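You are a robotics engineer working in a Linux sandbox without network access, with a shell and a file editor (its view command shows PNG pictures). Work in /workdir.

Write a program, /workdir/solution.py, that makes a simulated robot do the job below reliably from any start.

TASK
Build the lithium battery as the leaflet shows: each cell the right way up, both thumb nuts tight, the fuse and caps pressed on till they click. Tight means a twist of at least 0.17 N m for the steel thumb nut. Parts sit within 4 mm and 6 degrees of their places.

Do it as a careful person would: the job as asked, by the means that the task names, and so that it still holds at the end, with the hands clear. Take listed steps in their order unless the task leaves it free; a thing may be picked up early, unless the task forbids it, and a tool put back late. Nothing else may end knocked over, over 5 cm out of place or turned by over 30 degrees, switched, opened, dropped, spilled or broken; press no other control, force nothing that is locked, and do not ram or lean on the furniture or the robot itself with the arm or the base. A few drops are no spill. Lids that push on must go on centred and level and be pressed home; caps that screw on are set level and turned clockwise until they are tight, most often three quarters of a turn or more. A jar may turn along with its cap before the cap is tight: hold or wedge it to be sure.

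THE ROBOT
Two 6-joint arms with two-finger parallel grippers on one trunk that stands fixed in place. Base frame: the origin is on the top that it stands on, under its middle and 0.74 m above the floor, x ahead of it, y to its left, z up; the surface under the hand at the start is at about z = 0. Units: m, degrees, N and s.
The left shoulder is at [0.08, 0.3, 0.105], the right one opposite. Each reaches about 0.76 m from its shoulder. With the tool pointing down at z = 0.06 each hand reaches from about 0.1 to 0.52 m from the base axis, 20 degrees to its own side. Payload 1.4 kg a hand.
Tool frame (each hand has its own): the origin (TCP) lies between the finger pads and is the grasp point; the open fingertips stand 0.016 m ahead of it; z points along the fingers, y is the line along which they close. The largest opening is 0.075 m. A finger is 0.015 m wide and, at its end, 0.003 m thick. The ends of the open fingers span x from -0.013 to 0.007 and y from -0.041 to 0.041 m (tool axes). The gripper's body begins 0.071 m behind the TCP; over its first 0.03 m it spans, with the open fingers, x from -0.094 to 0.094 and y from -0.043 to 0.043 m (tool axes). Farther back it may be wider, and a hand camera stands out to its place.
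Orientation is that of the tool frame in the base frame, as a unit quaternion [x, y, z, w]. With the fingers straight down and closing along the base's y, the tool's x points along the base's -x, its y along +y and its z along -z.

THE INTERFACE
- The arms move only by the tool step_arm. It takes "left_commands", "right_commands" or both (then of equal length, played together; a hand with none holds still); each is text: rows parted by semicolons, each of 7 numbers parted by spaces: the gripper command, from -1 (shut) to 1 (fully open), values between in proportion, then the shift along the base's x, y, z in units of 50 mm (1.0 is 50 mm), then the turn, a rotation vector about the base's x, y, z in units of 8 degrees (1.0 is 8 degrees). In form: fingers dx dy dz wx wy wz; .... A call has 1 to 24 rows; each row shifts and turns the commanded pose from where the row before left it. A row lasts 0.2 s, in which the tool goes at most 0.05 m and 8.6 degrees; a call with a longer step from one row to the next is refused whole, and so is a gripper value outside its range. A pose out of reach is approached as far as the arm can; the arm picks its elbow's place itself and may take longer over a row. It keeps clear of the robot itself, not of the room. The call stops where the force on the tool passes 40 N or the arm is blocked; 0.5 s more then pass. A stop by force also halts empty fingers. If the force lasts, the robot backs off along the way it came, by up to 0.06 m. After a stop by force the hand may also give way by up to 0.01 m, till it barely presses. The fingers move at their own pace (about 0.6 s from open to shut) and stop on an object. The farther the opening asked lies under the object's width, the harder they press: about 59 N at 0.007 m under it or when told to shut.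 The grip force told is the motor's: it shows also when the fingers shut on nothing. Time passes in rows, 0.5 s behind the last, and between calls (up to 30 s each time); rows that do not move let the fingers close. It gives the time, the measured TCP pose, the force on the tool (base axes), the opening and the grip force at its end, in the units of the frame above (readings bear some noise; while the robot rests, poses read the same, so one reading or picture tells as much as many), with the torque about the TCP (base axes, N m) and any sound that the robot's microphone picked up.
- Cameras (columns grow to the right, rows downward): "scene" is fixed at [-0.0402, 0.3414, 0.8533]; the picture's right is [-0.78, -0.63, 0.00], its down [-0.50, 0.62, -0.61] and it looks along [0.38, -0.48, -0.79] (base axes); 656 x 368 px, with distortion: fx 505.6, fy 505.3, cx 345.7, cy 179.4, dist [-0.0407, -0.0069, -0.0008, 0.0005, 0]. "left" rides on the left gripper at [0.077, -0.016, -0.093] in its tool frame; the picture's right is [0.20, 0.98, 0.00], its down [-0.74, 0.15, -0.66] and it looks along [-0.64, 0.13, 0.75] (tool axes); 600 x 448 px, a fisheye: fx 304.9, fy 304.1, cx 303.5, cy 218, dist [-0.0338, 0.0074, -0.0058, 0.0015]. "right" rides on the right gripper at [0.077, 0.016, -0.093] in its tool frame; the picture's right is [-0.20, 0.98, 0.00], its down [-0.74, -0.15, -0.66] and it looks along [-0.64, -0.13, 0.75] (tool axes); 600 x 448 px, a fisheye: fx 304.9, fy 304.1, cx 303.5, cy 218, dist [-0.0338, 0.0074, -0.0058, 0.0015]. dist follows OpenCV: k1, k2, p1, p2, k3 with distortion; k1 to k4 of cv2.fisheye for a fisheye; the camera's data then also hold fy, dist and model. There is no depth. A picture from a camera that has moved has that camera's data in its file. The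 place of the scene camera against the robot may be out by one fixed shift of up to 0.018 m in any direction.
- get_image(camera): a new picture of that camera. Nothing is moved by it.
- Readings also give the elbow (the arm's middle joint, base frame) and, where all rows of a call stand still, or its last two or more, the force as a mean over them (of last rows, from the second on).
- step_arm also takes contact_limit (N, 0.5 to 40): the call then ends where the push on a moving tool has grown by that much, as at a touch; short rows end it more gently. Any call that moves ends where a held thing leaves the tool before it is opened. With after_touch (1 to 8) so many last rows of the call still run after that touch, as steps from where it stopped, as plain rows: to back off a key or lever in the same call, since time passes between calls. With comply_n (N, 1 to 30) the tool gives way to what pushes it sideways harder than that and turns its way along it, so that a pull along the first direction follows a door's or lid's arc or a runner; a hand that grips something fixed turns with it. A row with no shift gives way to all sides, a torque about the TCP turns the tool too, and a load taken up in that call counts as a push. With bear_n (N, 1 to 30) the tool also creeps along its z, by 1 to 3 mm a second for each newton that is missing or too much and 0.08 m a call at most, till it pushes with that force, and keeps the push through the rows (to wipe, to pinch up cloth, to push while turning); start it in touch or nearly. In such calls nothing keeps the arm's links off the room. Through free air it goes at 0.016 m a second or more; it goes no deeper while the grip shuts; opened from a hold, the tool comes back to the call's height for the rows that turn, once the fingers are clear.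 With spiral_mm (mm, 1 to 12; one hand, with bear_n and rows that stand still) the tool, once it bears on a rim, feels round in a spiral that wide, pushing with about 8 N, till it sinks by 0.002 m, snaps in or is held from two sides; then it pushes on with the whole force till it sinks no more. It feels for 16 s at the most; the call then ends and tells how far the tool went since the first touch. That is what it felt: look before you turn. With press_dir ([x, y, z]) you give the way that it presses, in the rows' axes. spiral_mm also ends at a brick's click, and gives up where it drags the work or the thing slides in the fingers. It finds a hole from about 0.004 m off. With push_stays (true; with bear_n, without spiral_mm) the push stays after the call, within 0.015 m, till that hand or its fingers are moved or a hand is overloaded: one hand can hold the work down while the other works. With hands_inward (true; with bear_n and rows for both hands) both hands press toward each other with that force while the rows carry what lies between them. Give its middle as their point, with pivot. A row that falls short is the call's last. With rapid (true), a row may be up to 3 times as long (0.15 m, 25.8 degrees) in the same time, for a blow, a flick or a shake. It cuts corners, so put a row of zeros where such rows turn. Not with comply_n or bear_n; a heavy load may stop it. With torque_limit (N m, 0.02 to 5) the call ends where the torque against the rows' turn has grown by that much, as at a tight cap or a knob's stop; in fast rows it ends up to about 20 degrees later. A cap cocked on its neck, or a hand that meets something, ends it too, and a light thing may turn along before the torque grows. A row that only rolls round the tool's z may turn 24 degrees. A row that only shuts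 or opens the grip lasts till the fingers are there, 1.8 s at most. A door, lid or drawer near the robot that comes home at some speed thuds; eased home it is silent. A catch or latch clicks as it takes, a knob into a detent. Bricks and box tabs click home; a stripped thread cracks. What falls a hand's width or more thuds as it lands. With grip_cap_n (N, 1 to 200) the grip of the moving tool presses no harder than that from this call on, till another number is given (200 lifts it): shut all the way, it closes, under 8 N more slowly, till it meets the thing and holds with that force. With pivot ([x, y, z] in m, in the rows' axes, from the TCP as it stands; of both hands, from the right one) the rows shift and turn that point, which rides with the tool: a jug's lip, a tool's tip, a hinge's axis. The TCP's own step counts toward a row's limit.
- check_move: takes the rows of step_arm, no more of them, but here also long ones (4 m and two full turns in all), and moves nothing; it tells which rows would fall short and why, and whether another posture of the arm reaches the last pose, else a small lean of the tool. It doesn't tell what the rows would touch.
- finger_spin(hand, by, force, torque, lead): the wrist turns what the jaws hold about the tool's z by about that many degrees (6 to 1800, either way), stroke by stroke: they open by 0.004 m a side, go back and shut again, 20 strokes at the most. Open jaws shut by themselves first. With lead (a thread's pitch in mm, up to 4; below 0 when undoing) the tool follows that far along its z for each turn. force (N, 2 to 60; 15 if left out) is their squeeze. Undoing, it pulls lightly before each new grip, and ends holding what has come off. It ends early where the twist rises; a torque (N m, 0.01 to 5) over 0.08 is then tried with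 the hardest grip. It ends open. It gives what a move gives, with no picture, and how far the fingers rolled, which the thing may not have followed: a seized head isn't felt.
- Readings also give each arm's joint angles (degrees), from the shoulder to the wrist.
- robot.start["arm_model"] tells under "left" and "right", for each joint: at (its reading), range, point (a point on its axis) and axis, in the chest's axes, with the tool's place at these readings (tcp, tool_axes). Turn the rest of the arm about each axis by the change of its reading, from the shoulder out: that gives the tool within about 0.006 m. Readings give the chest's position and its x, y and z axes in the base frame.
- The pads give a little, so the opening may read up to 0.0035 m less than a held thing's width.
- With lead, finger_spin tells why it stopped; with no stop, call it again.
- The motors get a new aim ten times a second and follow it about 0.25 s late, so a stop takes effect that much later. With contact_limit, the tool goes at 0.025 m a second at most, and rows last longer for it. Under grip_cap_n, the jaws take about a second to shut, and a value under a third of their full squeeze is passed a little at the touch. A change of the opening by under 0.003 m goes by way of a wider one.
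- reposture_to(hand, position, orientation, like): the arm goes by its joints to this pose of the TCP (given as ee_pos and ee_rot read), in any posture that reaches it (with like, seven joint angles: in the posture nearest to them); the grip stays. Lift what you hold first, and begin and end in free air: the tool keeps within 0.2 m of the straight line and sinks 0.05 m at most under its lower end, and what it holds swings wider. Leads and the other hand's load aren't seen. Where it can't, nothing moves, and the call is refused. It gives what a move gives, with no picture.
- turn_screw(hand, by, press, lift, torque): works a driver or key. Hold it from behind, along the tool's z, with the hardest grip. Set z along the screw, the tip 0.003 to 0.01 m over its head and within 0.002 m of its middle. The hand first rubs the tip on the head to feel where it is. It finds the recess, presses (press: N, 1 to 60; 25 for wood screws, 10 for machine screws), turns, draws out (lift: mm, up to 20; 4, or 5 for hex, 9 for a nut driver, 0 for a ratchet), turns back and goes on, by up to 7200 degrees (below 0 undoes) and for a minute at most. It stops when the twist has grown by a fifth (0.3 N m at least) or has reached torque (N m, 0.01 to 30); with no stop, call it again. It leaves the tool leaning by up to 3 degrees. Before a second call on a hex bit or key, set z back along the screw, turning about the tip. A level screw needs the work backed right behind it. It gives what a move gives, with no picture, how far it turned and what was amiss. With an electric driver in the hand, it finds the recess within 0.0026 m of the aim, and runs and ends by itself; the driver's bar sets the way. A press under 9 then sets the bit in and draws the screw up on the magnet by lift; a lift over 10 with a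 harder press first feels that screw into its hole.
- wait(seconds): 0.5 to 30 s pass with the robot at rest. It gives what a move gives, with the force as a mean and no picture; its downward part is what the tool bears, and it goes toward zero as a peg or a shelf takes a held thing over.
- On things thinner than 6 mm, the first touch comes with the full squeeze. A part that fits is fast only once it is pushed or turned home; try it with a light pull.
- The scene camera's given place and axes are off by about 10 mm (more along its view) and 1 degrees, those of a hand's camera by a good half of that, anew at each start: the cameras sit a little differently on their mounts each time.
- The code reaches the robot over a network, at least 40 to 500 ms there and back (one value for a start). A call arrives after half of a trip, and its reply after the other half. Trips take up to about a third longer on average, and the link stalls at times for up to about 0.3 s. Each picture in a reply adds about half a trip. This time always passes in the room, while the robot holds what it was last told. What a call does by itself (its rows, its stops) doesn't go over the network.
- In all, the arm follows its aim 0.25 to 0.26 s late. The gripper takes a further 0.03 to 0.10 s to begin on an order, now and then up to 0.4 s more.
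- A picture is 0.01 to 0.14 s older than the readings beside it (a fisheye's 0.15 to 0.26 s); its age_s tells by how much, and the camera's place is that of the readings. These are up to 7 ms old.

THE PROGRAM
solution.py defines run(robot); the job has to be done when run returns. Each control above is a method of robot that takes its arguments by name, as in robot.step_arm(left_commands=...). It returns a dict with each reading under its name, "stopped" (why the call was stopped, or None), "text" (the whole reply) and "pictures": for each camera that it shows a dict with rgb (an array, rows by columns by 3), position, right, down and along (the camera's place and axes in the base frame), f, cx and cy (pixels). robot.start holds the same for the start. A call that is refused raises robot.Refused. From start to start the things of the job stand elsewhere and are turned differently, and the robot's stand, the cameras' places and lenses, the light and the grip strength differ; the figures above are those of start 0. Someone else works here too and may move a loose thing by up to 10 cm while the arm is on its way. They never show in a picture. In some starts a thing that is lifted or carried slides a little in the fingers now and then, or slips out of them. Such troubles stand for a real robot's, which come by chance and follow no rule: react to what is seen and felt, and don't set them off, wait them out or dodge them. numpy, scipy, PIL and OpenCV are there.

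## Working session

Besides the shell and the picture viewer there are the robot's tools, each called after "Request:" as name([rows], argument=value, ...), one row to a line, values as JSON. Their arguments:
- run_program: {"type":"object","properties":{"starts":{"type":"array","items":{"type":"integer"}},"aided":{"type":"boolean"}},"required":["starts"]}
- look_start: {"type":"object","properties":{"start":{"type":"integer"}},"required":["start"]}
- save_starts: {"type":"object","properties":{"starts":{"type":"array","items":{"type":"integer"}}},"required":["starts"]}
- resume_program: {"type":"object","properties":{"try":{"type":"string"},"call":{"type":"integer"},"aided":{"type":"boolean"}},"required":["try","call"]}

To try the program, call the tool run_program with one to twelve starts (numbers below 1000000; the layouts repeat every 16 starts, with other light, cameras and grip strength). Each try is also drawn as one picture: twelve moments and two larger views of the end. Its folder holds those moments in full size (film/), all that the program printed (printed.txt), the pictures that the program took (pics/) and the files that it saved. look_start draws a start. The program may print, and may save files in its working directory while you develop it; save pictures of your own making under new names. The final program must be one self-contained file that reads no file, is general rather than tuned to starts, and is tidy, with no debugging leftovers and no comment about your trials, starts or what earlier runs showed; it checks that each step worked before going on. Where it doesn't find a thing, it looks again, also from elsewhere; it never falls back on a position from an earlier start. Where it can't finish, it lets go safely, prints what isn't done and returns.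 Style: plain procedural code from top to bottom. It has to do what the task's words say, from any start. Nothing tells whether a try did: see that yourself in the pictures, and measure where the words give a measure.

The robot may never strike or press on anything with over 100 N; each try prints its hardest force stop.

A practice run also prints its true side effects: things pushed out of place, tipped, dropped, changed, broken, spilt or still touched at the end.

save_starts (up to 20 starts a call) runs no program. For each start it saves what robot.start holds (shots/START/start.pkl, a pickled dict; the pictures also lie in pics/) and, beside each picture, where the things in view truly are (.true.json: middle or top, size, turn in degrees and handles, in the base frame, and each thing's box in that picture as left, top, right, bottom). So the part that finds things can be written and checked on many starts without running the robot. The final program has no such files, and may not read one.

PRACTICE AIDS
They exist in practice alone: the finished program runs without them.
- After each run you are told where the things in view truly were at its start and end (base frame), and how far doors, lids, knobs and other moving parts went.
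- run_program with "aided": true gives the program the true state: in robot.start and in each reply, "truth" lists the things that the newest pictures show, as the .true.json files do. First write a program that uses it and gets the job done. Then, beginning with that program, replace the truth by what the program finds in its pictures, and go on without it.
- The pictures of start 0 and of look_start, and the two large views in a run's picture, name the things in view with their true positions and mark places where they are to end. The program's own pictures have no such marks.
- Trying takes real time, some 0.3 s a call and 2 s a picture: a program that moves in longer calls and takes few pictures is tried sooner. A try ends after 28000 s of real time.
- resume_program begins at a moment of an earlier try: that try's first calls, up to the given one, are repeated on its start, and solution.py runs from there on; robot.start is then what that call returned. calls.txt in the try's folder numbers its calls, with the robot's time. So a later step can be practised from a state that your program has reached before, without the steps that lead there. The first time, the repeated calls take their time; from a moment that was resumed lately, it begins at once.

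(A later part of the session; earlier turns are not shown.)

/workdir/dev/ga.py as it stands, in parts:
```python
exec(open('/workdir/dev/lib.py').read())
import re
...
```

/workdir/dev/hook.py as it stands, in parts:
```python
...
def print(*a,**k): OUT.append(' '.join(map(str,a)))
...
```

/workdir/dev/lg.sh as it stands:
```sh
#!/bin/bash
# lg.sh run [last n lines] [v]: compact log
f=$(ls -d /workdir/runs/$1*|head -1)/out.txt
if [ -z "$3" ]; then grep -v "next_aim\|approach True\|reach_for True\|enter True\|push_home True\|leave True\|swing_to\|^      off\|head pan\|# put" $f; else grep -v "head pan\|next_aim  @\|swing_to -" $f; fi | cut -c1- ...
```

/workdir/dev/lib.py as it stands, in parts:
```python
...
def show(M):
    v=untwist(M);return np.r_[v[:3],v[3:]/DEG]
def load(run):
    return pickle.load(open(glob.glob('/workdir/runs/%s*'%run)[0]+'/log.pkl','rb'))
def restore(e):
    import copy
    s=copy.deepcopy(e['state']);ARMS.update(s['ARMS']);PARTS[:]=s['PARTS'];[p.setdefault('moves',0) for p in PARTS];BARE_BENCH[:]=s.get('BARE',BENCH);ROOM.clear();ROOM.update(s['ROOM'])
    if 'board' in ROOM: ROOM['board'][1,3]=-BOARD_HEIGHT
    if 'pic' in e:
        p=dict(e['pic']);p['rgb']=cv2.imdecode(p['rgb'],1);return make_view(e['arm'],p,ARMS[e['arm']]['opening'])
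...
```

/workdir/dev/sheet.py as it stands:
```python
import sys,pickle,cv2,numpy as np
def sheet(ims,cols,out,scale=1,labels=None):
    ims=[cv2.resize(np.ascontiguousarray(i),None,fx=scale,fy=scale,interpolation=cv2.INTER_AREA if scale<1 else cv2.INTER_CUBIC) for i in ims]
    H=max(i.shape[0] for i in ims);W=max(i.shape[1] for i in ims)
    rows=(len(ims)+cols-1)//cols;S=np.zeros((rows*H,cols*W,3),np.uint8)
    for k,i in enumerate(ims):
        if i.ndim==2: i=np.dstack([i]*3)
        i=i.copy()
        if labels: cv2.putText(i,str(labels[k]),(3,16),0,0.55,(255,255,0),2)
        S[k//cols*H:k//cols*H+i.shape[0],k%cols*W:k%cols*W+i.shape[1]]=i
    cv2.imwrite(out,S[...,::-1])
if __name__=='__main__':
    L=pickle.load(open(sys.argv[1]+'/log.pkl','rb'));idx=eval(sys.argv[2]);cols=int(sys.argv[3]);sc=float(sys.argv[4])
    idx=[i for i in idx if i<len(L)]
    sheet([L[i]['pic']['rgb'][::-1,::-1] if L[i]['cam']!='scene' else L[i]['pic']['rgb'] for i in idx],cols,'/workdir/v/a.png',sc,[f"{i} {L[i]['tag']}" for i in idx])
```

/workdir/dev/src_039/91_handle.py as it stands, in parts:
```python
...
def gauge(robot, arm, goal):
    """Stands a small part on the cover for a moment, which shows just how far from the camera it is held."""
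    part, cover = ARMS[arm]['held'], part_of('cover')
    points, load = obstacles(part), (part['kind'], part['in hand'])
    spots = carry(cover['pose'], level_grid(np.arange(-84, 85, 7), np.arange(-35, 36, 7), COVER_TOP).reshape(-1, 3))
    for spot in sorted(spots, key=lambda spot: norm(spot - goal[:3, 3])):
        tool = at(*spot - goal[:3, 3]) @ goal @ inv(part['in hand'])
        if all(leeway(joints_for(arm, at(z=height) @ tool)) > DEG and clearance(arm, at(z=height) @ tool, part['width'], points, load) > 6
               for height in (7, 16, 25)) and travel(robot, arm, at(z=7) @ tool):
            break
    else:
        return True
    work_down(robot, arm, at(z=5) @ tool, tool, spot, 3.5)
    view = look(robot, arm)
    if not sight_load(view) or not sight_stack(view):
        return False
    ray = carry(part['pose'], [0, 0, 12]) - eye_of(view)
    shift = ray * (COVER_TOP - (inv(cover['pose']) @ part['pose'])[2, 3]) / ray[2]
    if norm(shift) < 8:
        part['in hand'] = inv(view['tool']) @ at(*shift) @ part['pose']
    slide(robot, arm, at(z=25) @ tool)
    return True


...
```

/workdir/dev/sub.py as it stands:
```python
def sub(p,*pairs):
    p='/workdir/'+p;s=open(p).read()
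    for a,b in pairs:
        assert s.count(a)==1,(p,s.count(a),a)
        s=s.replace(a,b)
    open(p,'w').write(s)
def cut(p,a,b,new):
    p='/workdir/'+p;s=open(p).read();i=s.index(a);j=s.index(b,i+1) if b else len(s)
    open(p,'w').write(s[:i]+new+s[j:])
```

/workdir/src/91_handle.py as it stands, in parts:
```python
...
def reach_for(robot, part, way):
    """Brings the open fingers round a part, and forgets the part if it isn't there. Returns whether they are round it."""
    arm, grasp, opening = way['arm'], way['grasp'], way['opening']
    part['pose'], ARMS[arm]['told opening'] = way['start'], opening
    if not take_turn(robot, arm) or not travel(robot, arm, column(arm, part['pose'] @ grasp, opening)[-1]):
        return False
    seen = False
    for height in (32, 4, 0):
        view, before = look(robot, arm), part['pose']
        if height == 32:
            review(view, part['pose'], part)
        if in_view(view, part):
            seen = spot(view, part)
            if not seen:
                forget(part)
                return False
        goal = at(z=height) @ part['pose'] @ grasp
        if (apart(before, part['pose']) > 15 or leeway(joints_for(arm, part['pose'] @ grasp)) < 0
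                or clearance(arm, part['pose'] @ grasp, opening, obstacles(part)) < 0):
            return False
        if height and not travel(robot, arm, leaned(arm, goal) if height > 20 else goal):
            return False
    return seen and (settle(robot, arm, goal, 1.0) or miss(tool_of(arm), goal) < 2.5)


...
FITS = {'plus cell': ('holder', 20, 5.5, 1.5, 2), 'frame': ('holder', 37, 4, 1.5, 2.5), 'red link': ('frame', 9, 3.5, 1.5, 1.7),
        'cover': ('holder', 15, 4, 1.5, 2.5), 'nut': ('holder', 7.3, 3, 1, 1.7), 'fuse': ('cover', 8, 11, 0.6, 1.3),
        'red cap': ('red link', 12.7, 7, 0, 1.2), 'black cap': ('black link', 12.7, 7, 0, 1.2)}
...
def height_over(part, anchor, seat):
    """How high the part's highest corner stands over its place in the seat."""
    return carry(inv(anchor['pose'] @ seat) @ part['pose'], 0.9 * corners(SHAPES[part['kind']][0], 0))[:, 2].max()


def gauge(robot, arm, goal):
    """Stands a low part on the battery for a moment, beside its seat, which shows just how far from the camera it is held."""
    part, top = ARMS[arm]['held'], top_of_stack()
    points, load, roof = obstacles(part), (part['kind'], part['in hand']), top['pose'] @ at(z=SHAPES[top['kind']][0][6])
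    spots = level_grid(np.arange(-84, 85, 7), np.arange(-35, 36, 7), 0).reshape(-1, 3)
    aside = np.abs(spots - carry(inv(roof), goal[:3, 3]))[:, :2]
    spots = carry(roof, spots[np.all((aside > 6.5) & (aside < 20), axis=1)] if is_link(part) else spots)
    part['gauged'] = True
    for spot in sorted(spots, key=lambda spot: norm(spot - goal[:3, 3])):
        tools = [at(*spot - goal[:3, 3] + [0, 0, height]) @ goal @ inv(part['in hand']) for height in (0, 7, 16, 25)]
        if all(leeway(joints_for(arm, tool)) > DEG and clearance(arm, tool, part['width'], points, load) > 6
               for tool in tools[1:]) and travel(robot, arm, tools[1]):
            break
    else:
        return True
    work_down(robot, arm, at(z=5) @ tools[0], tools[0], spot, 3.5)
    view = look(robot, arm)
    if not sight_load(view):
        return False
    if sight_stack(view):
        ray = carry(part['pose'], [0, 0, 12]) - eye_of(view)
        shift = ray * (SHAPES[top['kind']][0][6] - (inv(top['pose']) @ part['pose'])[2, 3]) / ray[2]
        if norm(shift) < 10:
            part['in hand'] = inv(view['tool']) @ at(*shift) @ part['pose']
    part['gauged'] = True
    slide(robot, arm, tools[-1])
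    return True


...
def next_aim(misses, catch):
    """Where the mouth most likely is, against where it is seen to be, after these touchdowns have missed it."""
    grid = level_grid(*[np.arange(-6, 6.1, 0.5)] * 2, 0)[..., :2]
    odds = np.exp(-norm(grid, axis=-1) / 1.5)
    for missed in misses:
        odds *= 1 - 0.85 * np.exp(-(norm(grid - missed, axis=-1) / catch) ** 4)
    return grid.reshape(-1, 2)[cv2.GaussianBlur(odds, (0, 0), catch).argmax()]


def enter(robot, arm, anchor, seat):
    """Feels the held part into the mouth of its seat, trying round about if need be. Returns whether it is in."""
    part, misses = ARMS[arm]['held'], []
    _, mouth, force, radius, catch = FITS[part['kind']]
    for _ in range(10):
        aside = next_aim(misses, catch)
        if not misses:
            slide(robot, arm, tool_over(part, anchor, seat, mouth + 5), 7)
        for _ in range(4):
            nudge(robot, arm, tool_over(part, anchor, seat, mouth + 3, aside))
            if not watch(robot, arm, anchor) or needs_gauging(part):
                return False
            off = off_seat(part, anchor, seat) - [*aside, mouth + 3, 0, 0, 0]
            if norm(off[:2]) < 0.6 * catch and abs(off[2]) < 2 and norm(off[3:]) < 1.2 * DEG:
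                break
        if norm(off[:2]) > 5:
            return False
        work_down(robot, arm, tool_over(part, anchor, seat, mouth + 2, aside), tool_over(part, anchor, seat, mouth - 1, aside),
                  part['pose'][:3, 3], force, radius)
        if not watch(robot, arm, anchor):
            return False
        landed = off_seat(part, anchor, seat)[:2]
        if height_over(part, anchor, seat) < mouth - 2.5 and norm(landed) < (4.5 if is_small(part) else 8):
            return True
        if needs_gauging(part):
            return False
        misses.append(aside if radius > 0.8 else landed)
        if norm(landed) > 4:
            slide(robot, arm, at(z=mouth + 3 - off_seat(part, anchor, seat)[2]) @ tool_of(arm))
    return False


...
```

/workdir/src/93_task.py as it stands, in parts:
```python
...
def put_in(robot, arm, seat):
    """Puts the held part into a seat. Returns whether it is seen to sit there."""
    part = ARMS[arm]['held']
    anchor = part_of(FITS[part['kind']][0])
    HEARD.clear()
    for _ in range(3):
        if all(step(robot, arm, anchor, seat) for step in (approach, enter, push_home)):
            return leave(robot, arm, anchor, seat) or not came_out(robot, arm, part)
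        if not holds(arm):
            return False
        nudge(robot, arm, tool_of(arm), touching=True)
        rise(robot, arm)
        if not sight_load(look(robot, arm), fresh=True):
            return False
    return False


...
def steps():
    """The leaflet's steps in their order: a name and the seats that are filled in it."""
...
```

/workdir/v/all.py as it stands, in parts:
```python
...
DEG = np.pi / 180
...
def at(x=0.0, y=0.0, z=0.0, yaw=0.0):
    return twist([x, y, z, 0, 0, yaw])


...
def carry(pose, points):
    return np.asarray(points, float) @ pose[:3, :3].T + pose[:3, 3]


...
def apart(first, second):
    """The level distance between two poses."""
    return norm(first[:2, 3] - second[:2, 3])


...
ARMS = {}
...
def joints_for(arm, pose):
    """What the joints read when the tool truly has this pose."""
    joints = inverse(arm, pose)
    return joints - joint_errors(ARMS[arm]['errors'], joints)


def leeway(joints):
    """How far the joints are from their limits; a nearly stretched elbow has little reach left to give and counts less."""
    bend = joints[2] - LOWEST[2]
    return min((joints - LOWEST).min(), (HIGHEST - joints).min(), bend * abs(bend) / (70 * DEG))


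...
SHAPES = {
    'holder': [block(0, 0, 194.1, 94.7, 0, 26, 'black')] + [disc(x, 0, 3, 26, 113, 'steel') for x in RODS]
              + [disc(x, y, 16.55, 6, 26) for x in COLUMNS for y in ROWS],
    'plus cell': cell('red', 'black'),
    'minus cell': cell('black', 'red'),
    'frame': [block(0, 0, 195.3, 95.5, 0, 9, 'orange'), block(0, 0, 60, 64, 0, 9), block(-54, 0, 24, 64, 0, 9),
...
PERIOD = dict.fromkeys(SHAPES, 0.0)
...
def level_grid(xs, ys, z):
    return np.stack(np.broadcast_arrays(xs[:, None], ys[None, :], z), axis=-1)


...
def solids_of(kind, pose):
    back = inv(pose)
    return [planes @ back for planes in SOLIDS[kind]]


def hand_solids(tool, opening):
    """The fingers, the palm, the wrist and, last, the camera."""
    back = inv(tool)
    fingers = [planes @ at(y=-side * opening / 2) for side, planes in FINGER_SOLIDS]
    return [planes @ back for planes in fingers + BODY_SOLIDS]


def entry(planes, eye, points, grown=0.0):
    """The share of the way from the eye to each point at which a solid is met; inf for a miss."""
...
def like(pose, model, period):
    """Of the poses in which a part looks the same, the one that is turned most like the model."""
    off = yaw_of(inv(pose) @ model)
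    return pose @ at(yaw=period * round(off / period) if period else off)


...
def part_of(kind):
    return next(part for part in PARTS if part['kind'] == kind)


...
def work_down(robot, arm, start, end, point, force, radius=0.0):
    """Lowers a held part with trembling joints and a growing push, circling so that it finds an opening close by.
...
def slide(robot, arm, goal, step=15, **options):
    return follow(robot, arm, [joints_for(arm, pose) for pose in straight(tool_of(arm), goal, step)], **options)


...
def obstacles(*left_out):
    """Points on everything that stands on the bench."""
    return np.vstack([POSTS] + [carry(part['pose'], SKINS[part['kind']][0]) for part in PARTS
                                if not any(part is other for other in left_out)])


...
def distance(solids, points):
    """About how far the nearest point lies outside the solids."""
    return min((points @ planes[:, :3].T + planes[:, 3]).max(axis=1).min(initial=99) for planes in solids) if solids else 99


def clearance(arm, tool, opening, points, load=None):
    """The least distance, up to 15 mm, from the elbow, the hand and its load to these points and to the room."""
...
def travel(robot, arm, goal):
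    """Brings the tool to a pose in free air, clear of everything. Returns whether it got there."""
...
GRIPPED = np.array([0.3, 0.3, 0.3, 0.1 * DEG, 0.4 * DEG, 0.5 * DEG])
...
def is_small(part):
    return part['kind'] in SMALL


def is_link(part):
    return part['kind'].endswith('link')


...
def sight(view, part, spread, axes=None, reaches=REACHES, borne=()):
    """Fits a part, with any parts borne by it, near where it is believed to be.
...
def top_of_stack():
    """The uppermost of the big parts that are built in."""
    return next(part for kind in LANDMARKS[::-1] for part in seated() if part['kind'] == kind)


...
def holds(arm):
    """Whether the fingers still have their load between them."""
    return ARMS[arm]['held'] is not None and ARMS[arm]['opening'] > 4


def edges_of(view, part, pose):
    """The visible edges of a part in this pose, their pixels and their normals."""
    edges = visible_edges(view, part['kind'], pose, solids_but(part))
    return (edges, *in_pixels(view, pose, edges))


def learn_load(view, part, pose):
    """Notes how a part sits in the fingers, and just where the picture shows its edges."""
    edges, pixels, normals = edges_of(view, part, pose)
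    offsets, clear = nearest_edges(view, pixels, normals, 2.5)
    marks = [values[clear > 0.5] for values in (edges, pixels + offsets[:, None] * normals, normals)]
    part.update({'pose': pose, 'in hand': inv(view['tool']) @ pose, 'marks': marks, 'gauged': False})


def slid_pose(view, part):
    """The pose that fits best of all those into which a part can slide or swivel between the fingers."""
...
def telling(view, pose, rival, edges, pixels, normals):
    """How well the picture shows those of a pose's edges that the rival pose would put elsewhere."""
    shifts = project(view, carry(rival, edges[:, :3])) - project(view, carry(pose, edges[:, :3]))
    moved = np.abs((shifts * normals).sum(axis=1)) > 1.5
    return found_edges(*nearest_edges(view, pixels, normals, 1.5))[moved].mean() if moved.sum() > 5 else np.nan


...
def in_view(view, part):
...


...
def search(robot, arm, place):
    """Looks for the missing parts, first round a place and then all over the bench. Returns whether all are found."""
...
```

View /workdir/v/a.png

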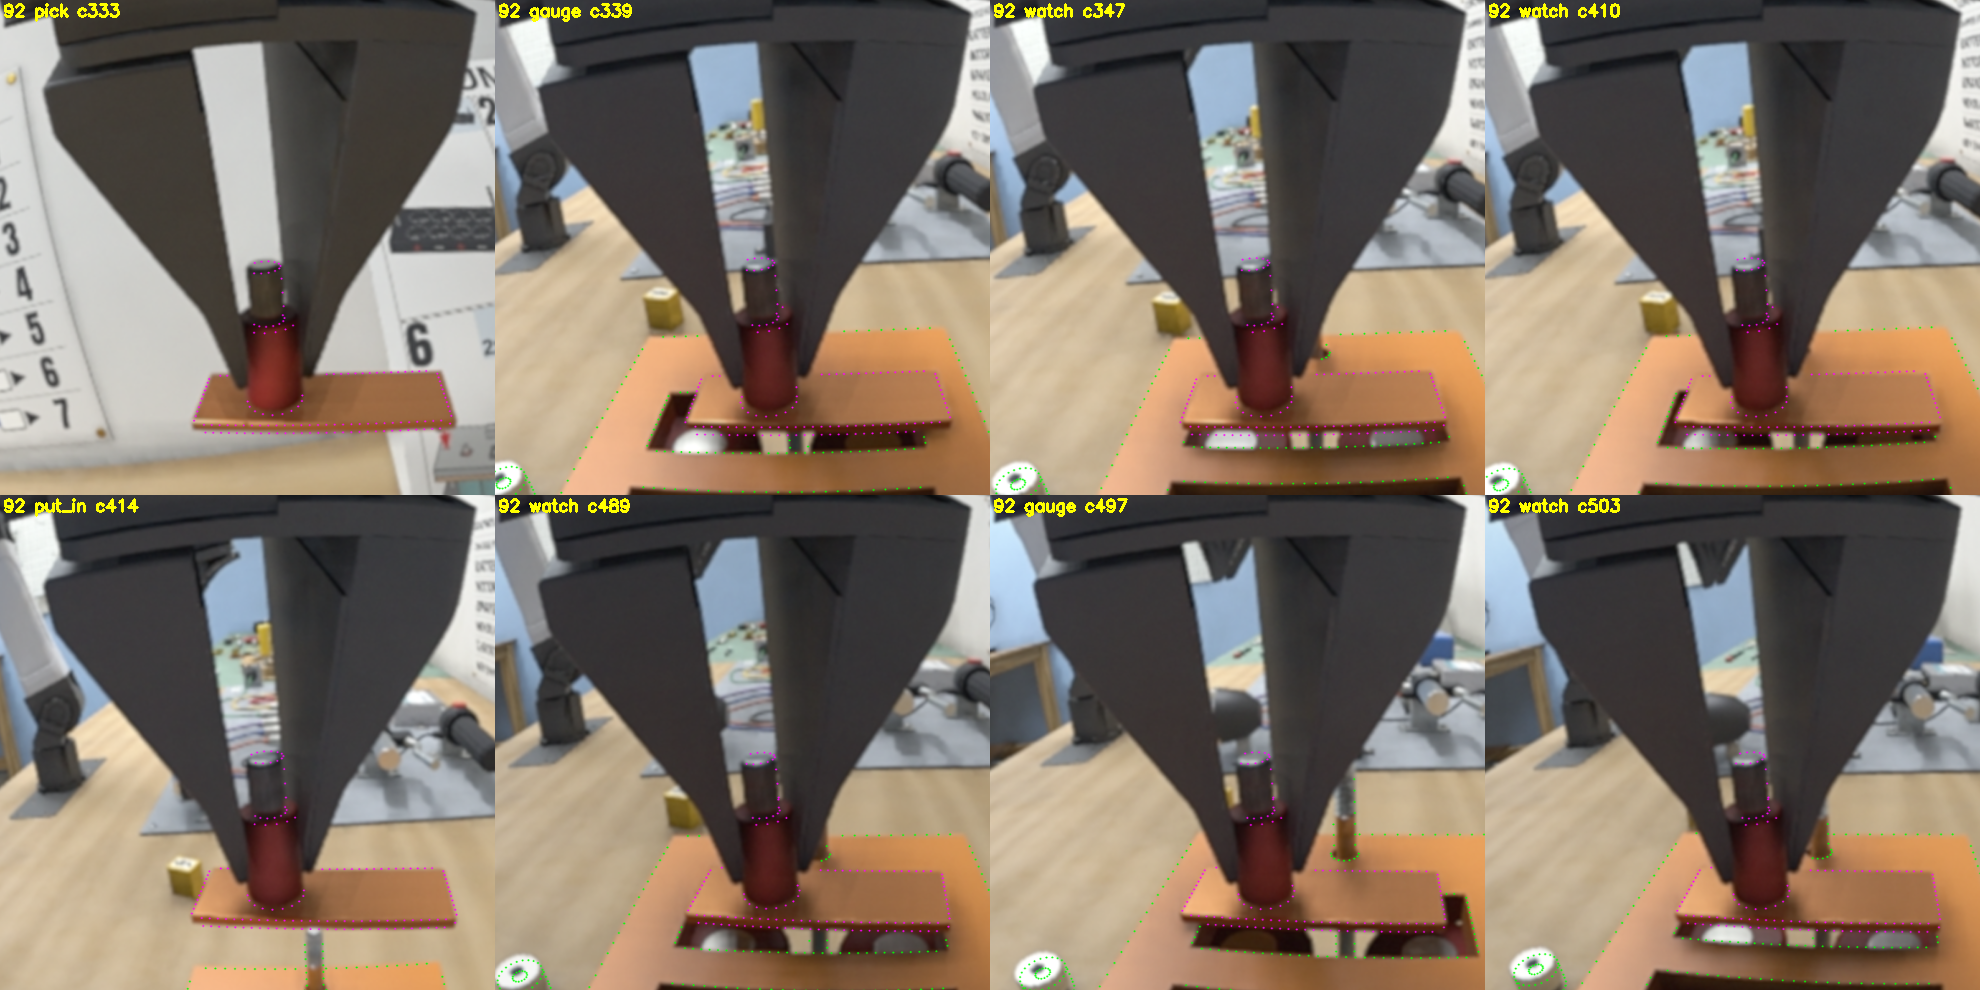

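```bash
cd /workdir; export OMP_NUM_THREADS=1; for s in 95 97; do W=100 dev/lg.sh 045_start$s 3000 v | awk '/begin nut/,/fasten/' | grep "height_over\|pick\|gauge\|SLID\|enter"; done; cat > dev/te.py <<'E'
exec(open('/workdir/dev/lib.py').read())
def go(d):
    L=pickle.load(open(d+'/log.pkl','rb'));R=[]
    for e in L:
        if e['tag'] in('pick','put_in'):
            view=restore(e);part=ARMS[e['arm']]['held']
            if not holds(e['arm']) or not is_link(part): continue
            part['pose']=view['tool']@part['in hand'];old=sight(view,part,GRIPPED,view['tool'])[0];learn_load(view,part,old);marks=edges_of(view,part,old)
            new=slid_pose(view,part);b,a=telling(view,old,new,*marks),telling(view,new,old,*edges_of(view,part,new))
            R.append('%s c%d %s %s b%.2f a%.2f'%(d[-3:],e['state']['calls'],part['kind'][:4],show(inv(old)@new).round(1),b,a))
    return R
from multiprocessing import Pool
for R in Pool(2).map(go,sorted(glob.glob('/workdir/runs/045_start*'))): print('\n'.join(R))
E
python3 dev/te.py
```

```text
  pick True nut right c0.89 tilt10 w22.6 [-0.2  0.2  0.2  0.  -0.1  0. ] @519
  gauge True [-1.8  0.3 21.1] @525
    height_over 7.5 [-1.3 -0.1  7.5 -0.1  0.2 -0.2] @536
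    height_over 7.6 [-1.9 -1.8  7.5 -0.4 -0.2  0.1] @542
    height_over 7.4 [ 1.6 -3.4  7.4 -0.2  0.1 -0.3] @546
    height_over 7.6 [-2.3 -3.6  7.5 -0.4 -0.1 -0.3] @552
    height_over 7.5 [ 0.7  3.6  7.5  0.   0.  -0. ] @559
    height_over 7.5 [-4.1 -3.2  7.5 -0.2  0.1 -0.2] @565
    height_over 7.6 [ 2.9 -1.6  7.5 -0.4 -0.4  0.2] @576
    height_over 7.5 [-1.2  2.7  7.5 -0.2 -0.1 -0.3] @584
    height_over 7.5 [ 0.4 -3.6  7.4 -0.3 -0.1 -0.4] @594
    height_over 7.5 [-4.   1.5  7.4 -0.1  0.  -0.4] @604
  enter False @605
  gauge True [-1.8  0.2 21.1] @614
    height_over 2.4 [ 1.6  1.1  2.2  0.3 -0.9 -0.2] @623
  enter True @623
    height_over 0.2 [ 1.   0.9  0.2 -0.  -0.4 -0.2] @625
  pick True nut right c0.87 tilt-8 w22.7 [-0.6  0.  -0.1 -0.   0.  -0. ] @641
  gauge True [ 0.3 -0.1 22.1] @648
    height_over 7.3 [ 1.3 -0.3  7.2  0.1 -0.4 -0. ] @655
    height_over 0.0 [-0.7  1.  -0.1 -0.5  0.7 -0.2] @665
  enter True @665
    height_over -0.1 [-0.6  1.  -0.2 -0.2  0.3 -0. ] @667
  pick True nut right c0.87 tilt-8 w22.6 [-0.  -0.1 -1.   0.  -0.2  0. ] @568
  gauge True [ 2.   0.  19.8] @574
    height_over 1.7 [ 0.4 -0.2  1.6  0.1  0.4 -0.3] @583
  enter True @583
    height_over -0.6 [ 1.  -0.2 -0.7 -0.  -0.4 -0.3] @585
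  pick True nut right c0.99 tilt-16 w21.9 [-0.4 -0.   1.  -0.   0.1  0. ] @599
  gauge True [ 2.9 -0.1 22.9] @605
    height_over 6.4 [-0.9  0.5  6.3  0.2  0.3 -0.2] @614
    height_over 7.2 [-2.   1.9  7.1 -0.2  0.1  0.2] @620
    height_over 7.3 [ 3.8  0.4  7.2  0.1 -0.6  0. ] @630
    height_over 5.1 [-0.3 -0.3  5.   0.6  0.   0.1] @636
    height_over 7.2 [ 1.7  3.7  7.1 -0.1 -0.2  0.1] @644
    height_over 7.1 [-3.3 -1.4  7.1 -0.1 -0.1  0.1] @653
    height_over 7.3 [ 3.9  0.6  7.2  0.1 -0.4  0. ] @663
    height_over 7.2 [-0.1  3.3  7.1 -0.1 -0.3 -0.2] @673
    height_over 7.3 [ 2.7 -1.5  7.2 -0.1 -0.7  0.2] @683
    height_over 7.2 [-5.3  3.3  7.2  0.2  0.1  0.1] @689
  enter False @690
  gauge True [ 3.1 -0.  22.8] @699
    height_over 3.6 [-0.6  0.2  3.5  0.1  0.4 -0.2] @706
  enter True @706
    height_over -0.2 [ 0.  -0.  -0.2 -0.1  0.1 -0.1] @708
100 c336 wide [-0.1 -0.4 -0.2  0.8  0.  -0.3] b0.48 a0.61
101 c346 wide [ 0.6 -0.1  0.5 -0.4 -0.1  0.2] bnan anan
101 c379 red  [ 1.1 -0.   1.2  0.5 -0.6 -0.4] bnan anan
101 c415 blac [  4.   -1.3  -6.5 -11.3 -19.8  -3. ] b0.19 a0.42
t90 c405 wide [ 0.1  0.2 -0.2 -0.3 -0.3 -0.4] bnan anan
t90 c453 wide [-1.2 -0.1  1.4 -0.7  0.7 -0.4] b0.60 a0.65
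t90 c485 red  [-0.1  0.   0.1 -0.1  0.5 -0.2] bnan anan
t90 c531 blac [-0.2  0.1 -0.2 -0.  -0.4  0.3] bnan anan
t91 c349 wide [-0.2  0.1  0.6  0.2 -0.3  0.1] bnan anan
t91 c380 red  [-0.3 -0.   2.2  0.  -1.1  1.3] bnan anan
t91 c385 red  [-0.4 -0.2  1.3 -0.3  0.1 -0.1] bnan anan
t91 c416 blac [-0.3 -0.2  0.5 -0.2 -0.3 -0.2] bnan anan
t92 c303 wide [ 0.3 -0.  -0.5  0.  -0.1 -0.2] bnan anan
t92 c333 red  [ 2.4  0.6  2.   0.1 -0.1 -1.2] b0.23 a0.51
t92 c414 red  [-0.5  0.1 -0.3  1.  -0.3 -1.9] bnan anan
t92 c492 red  [ 0.2  0.   0.1 -0.2  0.4  0.3] bnan anan
t92 c523 blac [-0.2  0.   0.3 -0.1 -0.5  0.1] bnan anan
t93 c517 wide [-0.1  0.   0.2  0.3  0.2  0.2] bnan anan
t93 c556 red  [-0.3 -0.   0.   0.3  2.2 -0.2] b0.14 a0.33
t93 c590 blac [ 1.  -0.1  0.9  0.1 -0.8  0.3] bnan anan
t94 c378 wide [ 1.  -0.  -0.4 -0.   1.1  0.1] b0.81 a0.81
t94 c413 red  [ 0.4  0.  -0.3  0.  -1.3 -0.3] bnan anan
t94 c466 blac [ 0.2  0.   0.1 -0.  -1.4  0.2] bnan anan
t95 c372 wide [-0.2  0.  -0.2 -0.3  0.1  0.1] bnan anan
t95 c402 red  [  0.2   0.1   1.3  -0.3 -10.4  -0.5] b0.51 a0.37
t95 c432 blac [ 0.6 -0.1  0.6  0.  -0.3  0.2] bnan anan
t96 c42 wide [-1.8  0.   1.5 -0.4  3.6 -0.3] b0.49 a0.32
t97 c359 wide [-0.  -0.   0.1  0.1 -0.3  0.1] bnan anan
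t97 c389 red  [ 0.   0.  -0.  -0.1 -0.1  0. ] bnan anan
t97 c445 blac [ 0.4 -0.4 -4.5  3.9  0.9  0.6] b0.54 a0.71
t97 c478 blac [ -0.8  -0.2   2.1  -0.7 -10.4   0.8] b0.43 a0.51
t97 c504 blac [-14.3  -0.2   2.5   0.1  48.9   0.3] b0.37 a0.66
t98 c321 wide [-0.5  0.1  0.8  0.  -0.  -0.1] bnan anan
t98 c354 red  [-5.3 -0.2 -5.1 -0.1 -0.4 -0.3] b0.54 a0.55
t98 c387 blac [ 0.7 -0.2 -1.  -1.  -0.7 -0.5] b0.18 a0.51
t99 c369 wide [ 0.  -0.  -0.1  0.1  0.3 -0. ] bnan anan
t99 c428 red  [-0.2  0.1 -0.3  0.2 -0.9 -0.2] bnan anan
t99 c454 red  [ 0.1 -0.  -0.3 -0.2  0.9 -0.1] bnan anan
t99 c483 blac [-0.4  0.   0.5  0.4 -0.5  0.3] bnan anan
```

```bash
cd /workdir; python3 - <<'E'
import re,glob,numpy as np
for d in sorted(glob.glob('runs/045_start*')):
    kind=None;rows=[];last=None;prev=None
    def flush():
        if len(rows)>=3: print(d[-3:],kind,' '.join(rows))
    aim=(0,0)
    for l in open(d+'/out.txt'):
        if l.startswith('# put'): flush();rows=[];kind=l[6:16];aim=(0,0);ent=False
        m=re.search(r'next_aim \[(.*)\]',l)
        if m: aim=tuple(map(float,m[1].split()))
        m=re.search(r'^ +off \[(.*?)\]',l)
        if m: prev,last=last,list(map(float,m[1].split()))
        m=re.search(r'height_over (\S+) \[(.*)\]',l)
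        if m and kind and not ent: rows.append('(%.1f,%.1f)[%.1f,%.1f]>(%.1f,%.1f)z%s'%(*aim,prev[0]-aim[0],prev[1]-aim[1],last[0]-aim[0],last[1]-aim[1],m[1]))
        if 'enter True' in l: ent=True
        if 'enter False' in l: aim=(0,0);rows.append('||')
    flush()
E
```

```text
101 black link (0.0,0.0)[0.2,0.3]>(0.7,-1.5)z9.1 (-1.5,1.0)[0.3,-0.2]>(1.3,-3.5)z9.2 (1.5,-1.0)[0.8,-0.8]>(0.4,-0.4)z9.2 (-1.0,-2.0)[-0.4,-0.8]>(-0.1,0.1)z9.1 (1.0,2.0)[0.9,0.4]>(2.3,-0.9)z9.3 (-3.0,-0.5)[-1.0,-0.4]>(0.6,-1.5)z9.0 (3.0,0.5)[0.4,0.0]>(1.7,-2.1)z9.2 (-1.0,3.0)[0.4,-0.9]>(1.1,-1.7)z4.9
t90 plus cell  (0.0,0.0)[-0.1,-0.5]>(1.6,-0.8)z20.0 (-1.5,-1.0)[0.5,0.1]>(0.9,-3.2)z20.2 (1.5,1.0)[0.2,0.0]>(1.8,-0.3)z20.0 (-1.5,2.0)[0.1,-0.6]>(0.8,-1.6)z14.9
t90 red link c (0.0,0.0)[0.3,0.2]>(-2.1,-2.5)z8.9 (-1.5,1.0)[-0.9,0.0]>(0.1,0.5)z9.0 (1.5,-1.0)[0.1,0.6]>(-0.9,0.2)z0.6
t91 frame call (0.0,0.0)[1.0,0.6]>(3.0,1.8)z37.7 (-1.0,1.0)[-0.9,-0.5]>(0.1,1.8)z37.5 (2.0,-1.5)[0.8,-0.5]>(2.6,0.0)z37.4 (-1.5,-2.5)[0.0,-0.2]>(-0.6,1.9)z31.4
t91 cover call (0.0,0.0)[0.9,1.1]>(0.7,-0.4)z16.1 (-1.0,1.0)[0.7,0.3]>(0.4,1.1)z16.1 (2.0,-1.5)[0.8,0.9]>(1.3,0.3)z16.1 (-1.5,-2.5)[0.9,-0.4]>(-0.1,0.9)z10.5
t92 red link c (0.0,0.0)[1.1,-0.4]>(0.1,1.8)z8.6 (-1.5,1.0)[0.7,0.1]>(-0.7,1.4)z9.3 (1.5,-1.0)[0.0,-0.6]>(1.4,-0.7)z8.9 (-1.0,-2.0)[-0.4,0.0]>(-0.3,1.1)z9.3 (1.0,2.0)[0.5,0.6]>(0.4,1.8)z8.8 (-3.0,-0.5)[-0.1,0.5]>(-1.0,-0.5)z9.2 (3.0,0.5)[-0.2,0.2]>(1.4,-0.1)z9.1 (-1.0,3.0)[0.2,-0.4]>(-0.6,2.1)z9.4 (1.0,-3.0)[-0.3,-0.7]>(1.3,-1.7)z9.1 (-3.5,2.0)[-0.5,0.1]>(-0.1,0.8)z9.1 || (0.0,0.0)[0.5,0.2]>(-0.1,0.9)z8.1 (-1.5,1.0)[0.1,0.4]>(0.7,0.6)z8.0 (1.5,-1.0)[0.6,-0.2]>(2.2,-1.1)z9.0 (-1.0,-2.0)[-0.6,-0.4]>(0.6,1.8)z8.2 (1.0,2.0)[0.6,0.1]>(1.0,0.7)z8.9 (-3.0,-0.5)[-0.2,0.8]>(0.3,-1.6)z9.1 (3.0,0.5)[-0.5,-0.8]>(2.3,-1.3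)z9.0 (-1.0,3.0)[0.5,0.1]>(-0.9,1.8)z9.1 (1.0,-3.0)[0.0,-0.2]>(1.2,-1.4)z9.1 || (0.0,0.0)[0.1,0.9]>(0.3,-0.2)z2.2
t92 fuse call  (0.0,0.0)[0.6,-0.0]>(1.1,0.8)z7.4 (-0.5,0.0)[0.0,0.3]>(1.3,-0.6)z7.3 (-1.0,0.0)[0.1,0.2]>(0.2,0.0)z4.9
t92 red cap ca (0.0,0.0)[0.5,0.2]>(5.0,-1.7)z0.8 (0.0,0.0)[0.4,0.3]>(5.0,-2.5)z0.5 (0.0,0.0)[0.4,-0.3]>(5.1,-2.4)z-0.2 (0.0,0.0)[0.2,0.6]>(5.1,-2.8)z1.2 (0.0,0.0)[-0.7,0.5]>(5.0,-2.2)z-1.2 (0.0,0.0)[0.4,0.4]>(5.0,-2.7)z0.9 (0.0,0.0)[0.3,0.4]>(5.1,-2.4)z-0.6 (0.0,0.0)[-0.1,0.0]>(5.1,-2.5)z-0.7 (0.0,0.0)[0.4,-0.9]>(6.0,-0.3)z7.1 (0.0,0.0)[0.4,0.1]>(5.0,-2.7)z-1.1 || (0.0,0.0)[0.2,0.2]>(5.9,-2.7)z0.5 (0.0,0.0)[-0.0,-0.6]>(5.9,-2.6)z0.3 (0.0,0.0)[0.8,-0.3]>(5.9,-2.6)z3.0 (0.0,0.0)[0.2,0.2]>(6.8,-2.5)z3.9 (0.0,0.0)[0.3,0.2]>(5.9,-2.8)z-0.0 (0.0,0.0)[-0.7,0.2]>(6.0,-2.6)z-1.0 (0.0,0.0)[0.7,0.0]>(6.4,-2.5)z3.4 (0.0,0.0)[0.3,0.1]>(5.9,-2.5)z-1.0 (0.0,0.0)[-0.0,0.3]>(6.0,-2.5)z3.1 (0.0,0.0)[-0.3,-0.4]>(5.9,-2.5)z-0.4 || (0.0,0.0)[-0.1,0.0]>(5.2,-2.9)z-0.6 (0.0,0.0)[0.4,0.5]>(5.2,-2.9)z4.5 (0.0,0.0)[0.5,0.2]>(5.2,-2.8)z-2.1 (0.0,0.0)[0.2,-0.1]>(5.3,-2.7)z0.8 (0.0,0.0)[-0.7,0.3]>(5.3,-2.6)z1.8 (0.0,0.0)[0.3,0.5]>(5.3,-2.7)z-1.6 (0.0,0.0)[-0.3,-0.9]>(5.3,-2.5)z-1.4 (0.0,0.0)[0.1,-0.7]>(5.3,-2.5)z3.0 (0.0,0.0)[0.7,-0.1]>(6.8,-2.0)z6.3 (0.0,0.0)[-0.3,-0.8]>(5.4,-2.4)z1.8 ||
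t93 minus cell (0.0,0.0)[0.5,-0.4]>(4.3,0.9)z20.3 (-1.5,-1.0)[0.5,1.1]>(-4.5,-2.2)z20.1 (1.5,1.0)[16.8,5.7]>(-2.6,-1.0)z2.7
t93 cover call (0.0,0.0)[-1.1,0.2]>(-0.3,1.9)z16.7 (-1.0,1.0)[-0.6,0.1]>(-0.1,1.0)z16.3 (2.0,-1.5)[-1.3,0.6]>(0.8,2.0)z11.3
t94 red link c (0.0,0.0)[-0.1,-0.7]>(-2.8,-2.1)z8.9 (-1.5,1.0)[-1.2,1.5]>(-0.8,1.8)z9.0 (1.5,-1.0)[-0.5,-0.5]>(-1.6,0.1)z1.1
t95 frame call (0.0,0.0)[-0.5,0.2]>(-0.4,2.1)z38.2 (-1.0,1.0)[0.2,-0.7]>(0.3,1.1)z37.7 (2.0,-1.5)[0.3,0.7]>(1.0,0.5)z37.9 (-1.5,-2.5)[-0.4,0.1]>(-0.4,0.1)z32.1
t95 cover call (0.0,0.0)[-0.1,0.9]>(-0.1,0.2)z12.6 (-1.0,1.0)[-0.6,-0.7]>(-1.4,1.9)z15.7 (2.0,-1.5)[0.7,1.4]>(0.8,1.4)z16.2 (-1.5,-2.5)[-0.3,0.0]>(0.5,3.0)z11.3
t95 nut call 5 (0.0,0.0)[-0.7,0.4]>(-1.3,-0.1)z7.5 (-1.5,1.0)[0.7,0.5]>(-0.4,-2.8)z7.6 (1.5,-1.0)[0.0,0.4]>(0.1,-2.4)z7.4 (-1.0,-2.0)[0.4,-0.2]>(-1.3,-1.6)z7.6 (1.0,2.0)[-0.1,-0.1]>(-0.3,1.6)z7.5 (-3.0,-0.5)[0.2,0.4]>(-1.1,-2.7)z7.5 (3.0,0.5)[-0.9,1.8]>(-0.1,-2.1)z7.6 (-1.0,3.0)[-0.8,-0.7]>(-0.2,-0.3)z7.5 (1.0,-3.0)[-0.1,-0.9]>(-0.6,-0.6)z7.5 (-3.5,2.0)[-0.5,-0.2]>(-0.5,-0.5)z7.5 || (0.0,0.0)[0.6,0.2]>(1.6,1.1)z2.4
t97 red link c (0.0,0.0)[-0.5,0.0]>(3.1,0.1)z9.0 (-1.5,1.0)[-1.2,0.8]>(-0.6,-0.4)z9.1 (1.5,-1.0)[0.3,-0.2]>(-1.7,0.1)z3.4
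t97 nut call 5 (0.0,0.0)[-0.4,0.3]>(-0.9,0.5)z6.4 (-1.5,1.0)[0.5,0.7]>(-0.5,0.9)z7.2 (1.5,-1.0)[-0.7,-0.2]>(2.3,1.4)z7.3 (-1.0,-2.0)[0.5,0.1]>(0.7,1.7)z5.1 (1.0,2.0)[-0.9,0.2]>(0.7,1.7)z7.2 (-3.0,-0.5)[0.6,-0.7]>(-0.3,-0.9)z7.1 (3.0,0.5)[0.4,2.0]>(0.9,0.1)z7.3 (-1.0,3.0)[1.0,1.3]>(0.9,0.3)z7.2 (1.0,-3.0)[-1.1,0.2]>(1.7,1.5)z7.3 (-3.5,2.0)[0.0,0.9]>(-1.8,1.3)z7.2 || (0.0,0.0)[0.3,-0.5]>(-0.6,0.2)z3.6
t99 wide link  (0.0,0.0)[-0.5,-0.9]>(-0.6,0.8)z6.8 (-1.5,1.0)[-0.6,-1.4]>(-1.0,0.6)z8.9 (1.5,-1.0)[0.2,0.0]>(2.3,-2.4)z9.2 (-1.0,-2.0)[-2.1,-0.7]>(0.4,1.8)z6.4
t99 fuse call  (0.0,0.0)[0.3,0.0]>(1.5,-1.0)z7.9 (0.0,0.0)[0.7,-0.0]>(2.2,-0.2)z8.0 (-0.5,0.0)[0.6,0.2]>(0.7,1.0)z8.0 (-0.5,-0.5)[0.1,-0.1]>(0.1,-0.8)z5.2
```

```bash
cd /workdir; export OMP_NUM_THREADS=1; cat > dev/te.py <<'E'
exec(open('/workdir/dev/lib.py').read())
def go(d):
    L=pickle.load(open(d+'/log.pkl','rb'));R=[]
    for e in L:
        if e['tag'] in('pick',):
            view=restore(e);part=ARMS[e['arm']]['held']
            if not holds(e['arm']) or part['kind'] not in('red link','black link'): continue
            p0=part['pose']=view['tool']@part['in hand'];old,s0,n=sight(view,part,GRIPPED,view['tool'])
            out=[]
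            for sp in (1.5,4):
                new,s1,_=sight(view,part,np.array([0.3,0.3,0.3,0.3*DEG,0.3*DEG,sp*DEG]),p0@at(0,-12,18));out.append('%s s%.2f'%(show(inv(p0)@new)[[2,5]].round(1),s1))
            R.append('%s c%d %s tilt%.0f %s s%.2f n%d | %s'%(d[-3:],e['state']['calls'],part['kind'][:4],np.arcsin(view['tool'][2,0])/DEG,show(inv(p0)@old)[[2,5]].round(1),s0,n,' | '.join(out)))
    return R
from multiprocessing import Pool
for R in Pool(2).map(go,sorted(glob.glob('/workdir/runs/045_start*'))): print('\n'.join(R))
E
python3 dev/te.py; python3 - <<'E'
import re,glob,numpy as np
M=dict(plus=20,minus=20,frame=37,red=9,black=9,wide=9,cover=15,nut=7.3,fuse=8)
for d in sorted(glob.glob('/workdir/runs/04[15]_start*')):
    for l in open(d+'/out.txt'):
        if l.startswith('# put'): k=l[6:16];mouth=12.7 if 'cap' in k else M[k.split()[0]]
        m=re.search(r'height_over (\S+) \[(.*)\]',l)
        if m: h=float(m[1]);v=list(map(float,m[2].split()))
        if 'enter True' in l and not h<mouth-1.8-1.5*max(0,np.hypot(*v[:2])-2.5): print(d[-6:],k,h,v)
E
```

```text
101 c379 red  tilt-11 [-0.  0.] s0.65 n155 | [ 0.  -0.1] s0.66 | [ 0.  -0.1] s0.67
101 c415 blac tilt2 [0.4 0.1] s0.50 n142 | [0.5 0.2] s0.50 | [0.5 0.2] s0.50
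t90 c485 red  tilt-16 [-0.1 -0.3] s0.75 n150 | [-0.1 -0.4] s0.75 | [-0.1 -0.4] s0.75
t90 c531 blac tilt-17 [0.2 0.5] s0.67 n151 | [0.2 0.9] s0.68 | [0.2 0.9] s0.68
t91 c380 red  tilt24 [ 0.4 -0.4] s0.52 n143 | [ 0.4 -1.1] s0.50 | [ 0.4 -1.2] s0.49
t91 c416 blac tilt-7 [0.1 0. ] s0.60 n152 | [0.1 0.1] s0.60 | [0.1 0.1] s0.60
t92 c333 red  tilt-37 [ 1.7 -0.8] s0.46 n137 | [ 1.9 -2.1] s0.45 | [ 1.9 -2.2] s0.46
t92 c523 blac tilt-11 [ 0.6 -0.4] s0.67 n131 | [ 0.7 -0.4] s0.66 | [ 0.6 -0.5] s0.66
t93 c556 red  tilt-20 [0.1 0.1] s0.58 n142 | [0.1 0.1] s0.58 | [0.1 0.1] s0.58
t93 c590 blac tilt-9 [-0.2 -0. ] s0.57 n145 | [-0.2 -0. ] s0.59 | [-0.2 -0.1] s0.59
t94 c413 red  tilt-18 [ 0.2 -1.2] s0.70 n149 | [ 0.2 -1.5] s0.70 | [ 0.2 -1.6] s0.71
t94 c466 blac tilt-11 [0.7 0.5] s0.65 n139 | [0.7 0.6] s0.65 | [0.7 0.7] s0.65
t95 c402 red  tilt-7 [0.1 0.2] s0.60 n149 | [0.1 0.2] s0.60 | [0.1 0.3] s0.59
t95 c432 blac tilt-8 [0.  0.3] s0.67 n150 | [-0.   0.2] s0.65 | [-0.   0.2] s0.66

t97 c389 red  tilt-8 [-0.2  0.5] s0.74 n137 | [-0.2  0.6] s0.74 | [-0.2  0.7] s0.74
t97 c445 blac tilt14 [ 0.5 -0.1] s0.54 n143 | [0.6 0. ] s0.51 | [0.6 0. ] s0.51
t97 c478 blac tilt24 [-0.3  0.5] s0.46 n152 | [-0.3  1. ] s0.44 | [-0.3  1.1] s0.43
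t97 c504 blac tilt-9 [-0.2  0.3] s0.53 n136 | [-0.2  0.4] s0.53 | [-0.2  0.4] s0.53
t98 c354 red  tilt-7 [ 0.1 -0.1] s0.55 n146 | [ 0.2 -0.2] s0.55 | [ 0.2 -0.1] s0.55
t98 c387 blac tilt-12 [0.1 0.2] s0.54 n145 | [0.1 0.2] s0.54 | [0.1 0.2] s0.53
t99 c428 red  tilt-24 [0.3 0.1] s0.68 n152 | [0.3 0.2] s0.67 | [0.3 0.2] s0.67
t99 c454 red  tilt-9 [0.  0.1] s0.58 n131 | [0.  0.1] s0.58 | [0.1 0.1] s0.58
t99 c483 blac tilt-6 [ 0.2 -0. ] s0.64 n134 | [0.2 0. ] s0.64 | [0.2 0. ] s0.64
```

```bash
cd /workdir; export OMP_NUM_THREADS=1; cat > /tmp/ed.py <<'E'
exec(open('/workdir/dev/sub.py').read())
cut('src/91_handle.py','def gauge(','    work_down(robot, arm, at(z=5) @ tools[0]','''def standing_room(arm, goal):
    """Where the held part can stand on the battery beside its seat with nothing else touching: the tool's poses there."""
    part, top = ARMS[arm]['held'], top_of_stack()
    roof = top['pose'] @ at(z=SHAPES[top['kind']][0][6])
    points = obstacles(part)
    points = points[carry(inv(roof), points)[:, 2] > 2]
    spots = level_grid(np.arange(-84, 85, 7), np.arange(-35, 36, 7), 0).reshape(-1, 3)
    aside = np.abs(spots - carry(inv(roof), goal[:3, 3]))[:, :2]
    spots = carry(roof, spots[np.all((aside > 6.5) & (aside < 20), axis=1)] if is_link(part) else spots)
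    rated = []
    for spot in spots:
        tools = [at(*spot - goal[:3, 3] + [0, 0, height]) @ goal @ inv(part['in hand']) for height in (0, 12, 25)]
        if all(leeway(joints_for(arm, tool)) > DEG for tool in tools):
            room = min(clearance(arm, tool, part['width'], points, (part['kind'], part['in hand'])) for tool in tools)
            rated += [(min(room, 11) - norm(spot - goal[:3, 3]) / 20, tools[0])] * (room > 3)
    return [tool for _, tool in sorted(rated, key=lambda entry: -entry[0])]


def gauge(robot, arm, goal):
    """Stands a low part on the battery for a moment, beside its seat, which shows just how far from the camera it is held."""
    part, top = ARMS[arm]['held'], top_of_stack()
    part['gauged'] = True
    tool = next((tool for tool in standing_room(arm, goal)[:4] if travel(robot, arm, at(z=7) @ tool)), None)
    if tool is None:
        return True
''')
sub('src/91_handle.py',
("work_down(robot, arm, at(z=5) @ tools[0], tools[0], spot, 3.5)","work_down(robot, arm, at(z=5) @ tool, tool, (tool @ part['in hand'])[:3, 3], 3.5)"),
("slide(robot, arm, tools[-1])","slide(robot, arm, at(z=25) @ tool)"),
("odds *= 1 - 0.85 *","odds *= 1 - 0.7 *"),
("""    for _ in range(10):
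        aside""","""    for _ in range(7):
        aside"""),
("""        if height_over(part, anchor, seat) < mouth - 2.5 and norm(landed) < (4.5 if is_small(part) else 8):
""","""        if norm(landed) < 8 and mouth - height_over(part, anchor, seat) > max(1.8, 1.5 * norm(landed) - 2):
"""),
("misses.append(aside if radius > 0.8 else landed)","misses.append((aside + landed) / 2 if radius > 0.8 else landed)"),
("""        if in_view(view, part):
            seen = spot(view, part)
            if not seen:""","""        if in_view(view, part):
            seen = spot(view, part) or (seen and not height)
            if not seen:"""))
sub('src/93_task.py',("""    for _ in range(3):
        if all(step""","""    for _ in range(4):
        if all(step"""))
E
cat dev/sub.py; python3 /tmp/ed.py; sed -n '/^def standing_room/,/^def needs_g/p' src/91_handle.py | tail -28; cat > dev/ga2.py <<'E'
exec(open('/workdir/dev/lib.py').read())
def go(d):
    L=pickle.load(open(d+'/log.pkl','rb'));row=[]
    for i,e in enumerate(L):
        if e['tag']=='gauge':
            v=restore(e);arm=e['arm'];p=ARMS[arm]['held'];top=top_of_stack()
            k=p['kind'];A=part_of(FITS[k][0]);fin=next((q for q in L[-1]['state']['PARTS'] if q['kind']==k and q['seat'] is not None and (k!='nut' or True)),None)
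            seats=[A['pose']@s for n,S in steps() for kk,s in S if kk==k];g=min(seats,key=lambda s:apart(s,v['tool']));now=v['tool']@p['in hand'];g=like(g,now,PERIOD[k])
            t=time.time();T=standing_room(arm,g);t=time.time()-t
            roof=top['pose'][2,3]+SHAPES[top['kind']][0][6];pts=obstacles(p);hi=pts[pts[:,2]>roof+2]
            row.append('%s n%d '%(k[:5],len(T))+('c%.0f d%.0f t%.1f'%(distance(hand_solids(T[0],p['width'])+solids_of(k,T[0]@p['in hand']),hi),apart(T[0]@p['in hand'],g),t) if T else ''))
    return d[-3:]+' '+' | '.join(row)
from multiprocessing import Pool
print('\n'.join(Pool(2).map(go,sorted(glob.glob('/workdir/runs/045_start*')))))
E
python3 dev/ga2.py
```

```text
def sub(p,*pairs):
    p='/workdir/'+p;s=open(p).read()
    for a,b in pairs:
        assert s.count(a)==1,(p,s.count(a),a)
        s=s.replace(a,b)
    open(p,'w').write(s)
def cut(p,a,b,new):
    p='/workdir/'+p;s=open(p).read();i=s.index(a);j=s.index(b,i+1) if b else len(s)
    open(p,'w').write(s[:i]+new+s[j:])
        if all(leeway(joints_for(arm, tool)) > DEG for tool in tools):
            room = min(clearance(arm, tool, part['width'], points, (part['kind'], part['in hand'])) for tool in tools)
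            rated += [(min(room, 11) - norm(spot - goal[:3, 3]) / 20, tools[0])] * (room > 3)
    return [tool for _, tool in sorted(rated, key=lambda entry: -entry[0])]


def gauge(robot, arm, goal):
    """Stands a low part on the battery for a moment, beside its seat, which shows just how far from the camera it is held."""
    part, top = ARMS[arm]['held'], top_of_stack()
    part['gauged'] = True
    tool = next((tool for tool in standing_room(arm, goal)[:4] if travel(robot, arm, at(z=7) @ tool)), None)
    if tool is None:
        return True
    work_down(robot, arm, at(z=5) @ tool, tool, (tool @ part['in hand'])[:3, 3], 3.5)
    view = look(robot, arm)
    if not sight_load(view):
        return False
    if sight_stack(view):
        ray = carry(part['pose'], [0, 0, 12]) - eye_of(view)
        shift = ray * (SHAPES[top['kind']][0][6] - (inv(top['pose']) @ part['pose'])[2, 3]) / ray[2]
        if norm(shift) < 10:
            part['in hand'] = inv(view['tool']) @ at(*shift) @ part['pose']
    part['gauged'] = True
    slide(robot, arm, at(z=25) @ tool)
    return True


def needs_gauging(part):multiprocessing.pool.RemoteTraceback: 
"""
Traceback (most recent call last):
  File "/workdir/dev/ga2.py", line 9, in go
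    t=time.time();T=standing_room(arm,g);t=time.time()-t
                    ~~~~~~~~~~~~~^^^^^^^
  File "/workdir/v/all.py", line 1771, in standing_room
    rated += [(min(room, 11) - norm(spot - goal[:3, 3]) / 20, tools[0])] * (room > 3)
             ~~~~~~~~~~~~~~~~~~~~~~~~~~~~~~~~~~~~~~~~~~~~~~~~~~~~~~~~~~~~^~~~~~~~~~~~
TypeError: can't multiply sequence by non-int of type 'numpy.bool'
"""

The above exception was the direct cause of the following exception:

Traceback (most recent call last):
  File "/workdir/dev/ga2.py", line 14, in <module>
    print('\n'.join(Pool(2).map(go,sorted(glob.glob('/workdir/runs/045_start*')))))
                    ~~~~~~~~~~~^^^^^^^^^^^^^^^^^^^^^^^^^^^^^^^^^^^^^^^^^^^^^^^^^^
TypeError: can't multiply sequence by non-int of type 'numpy.bool'
```

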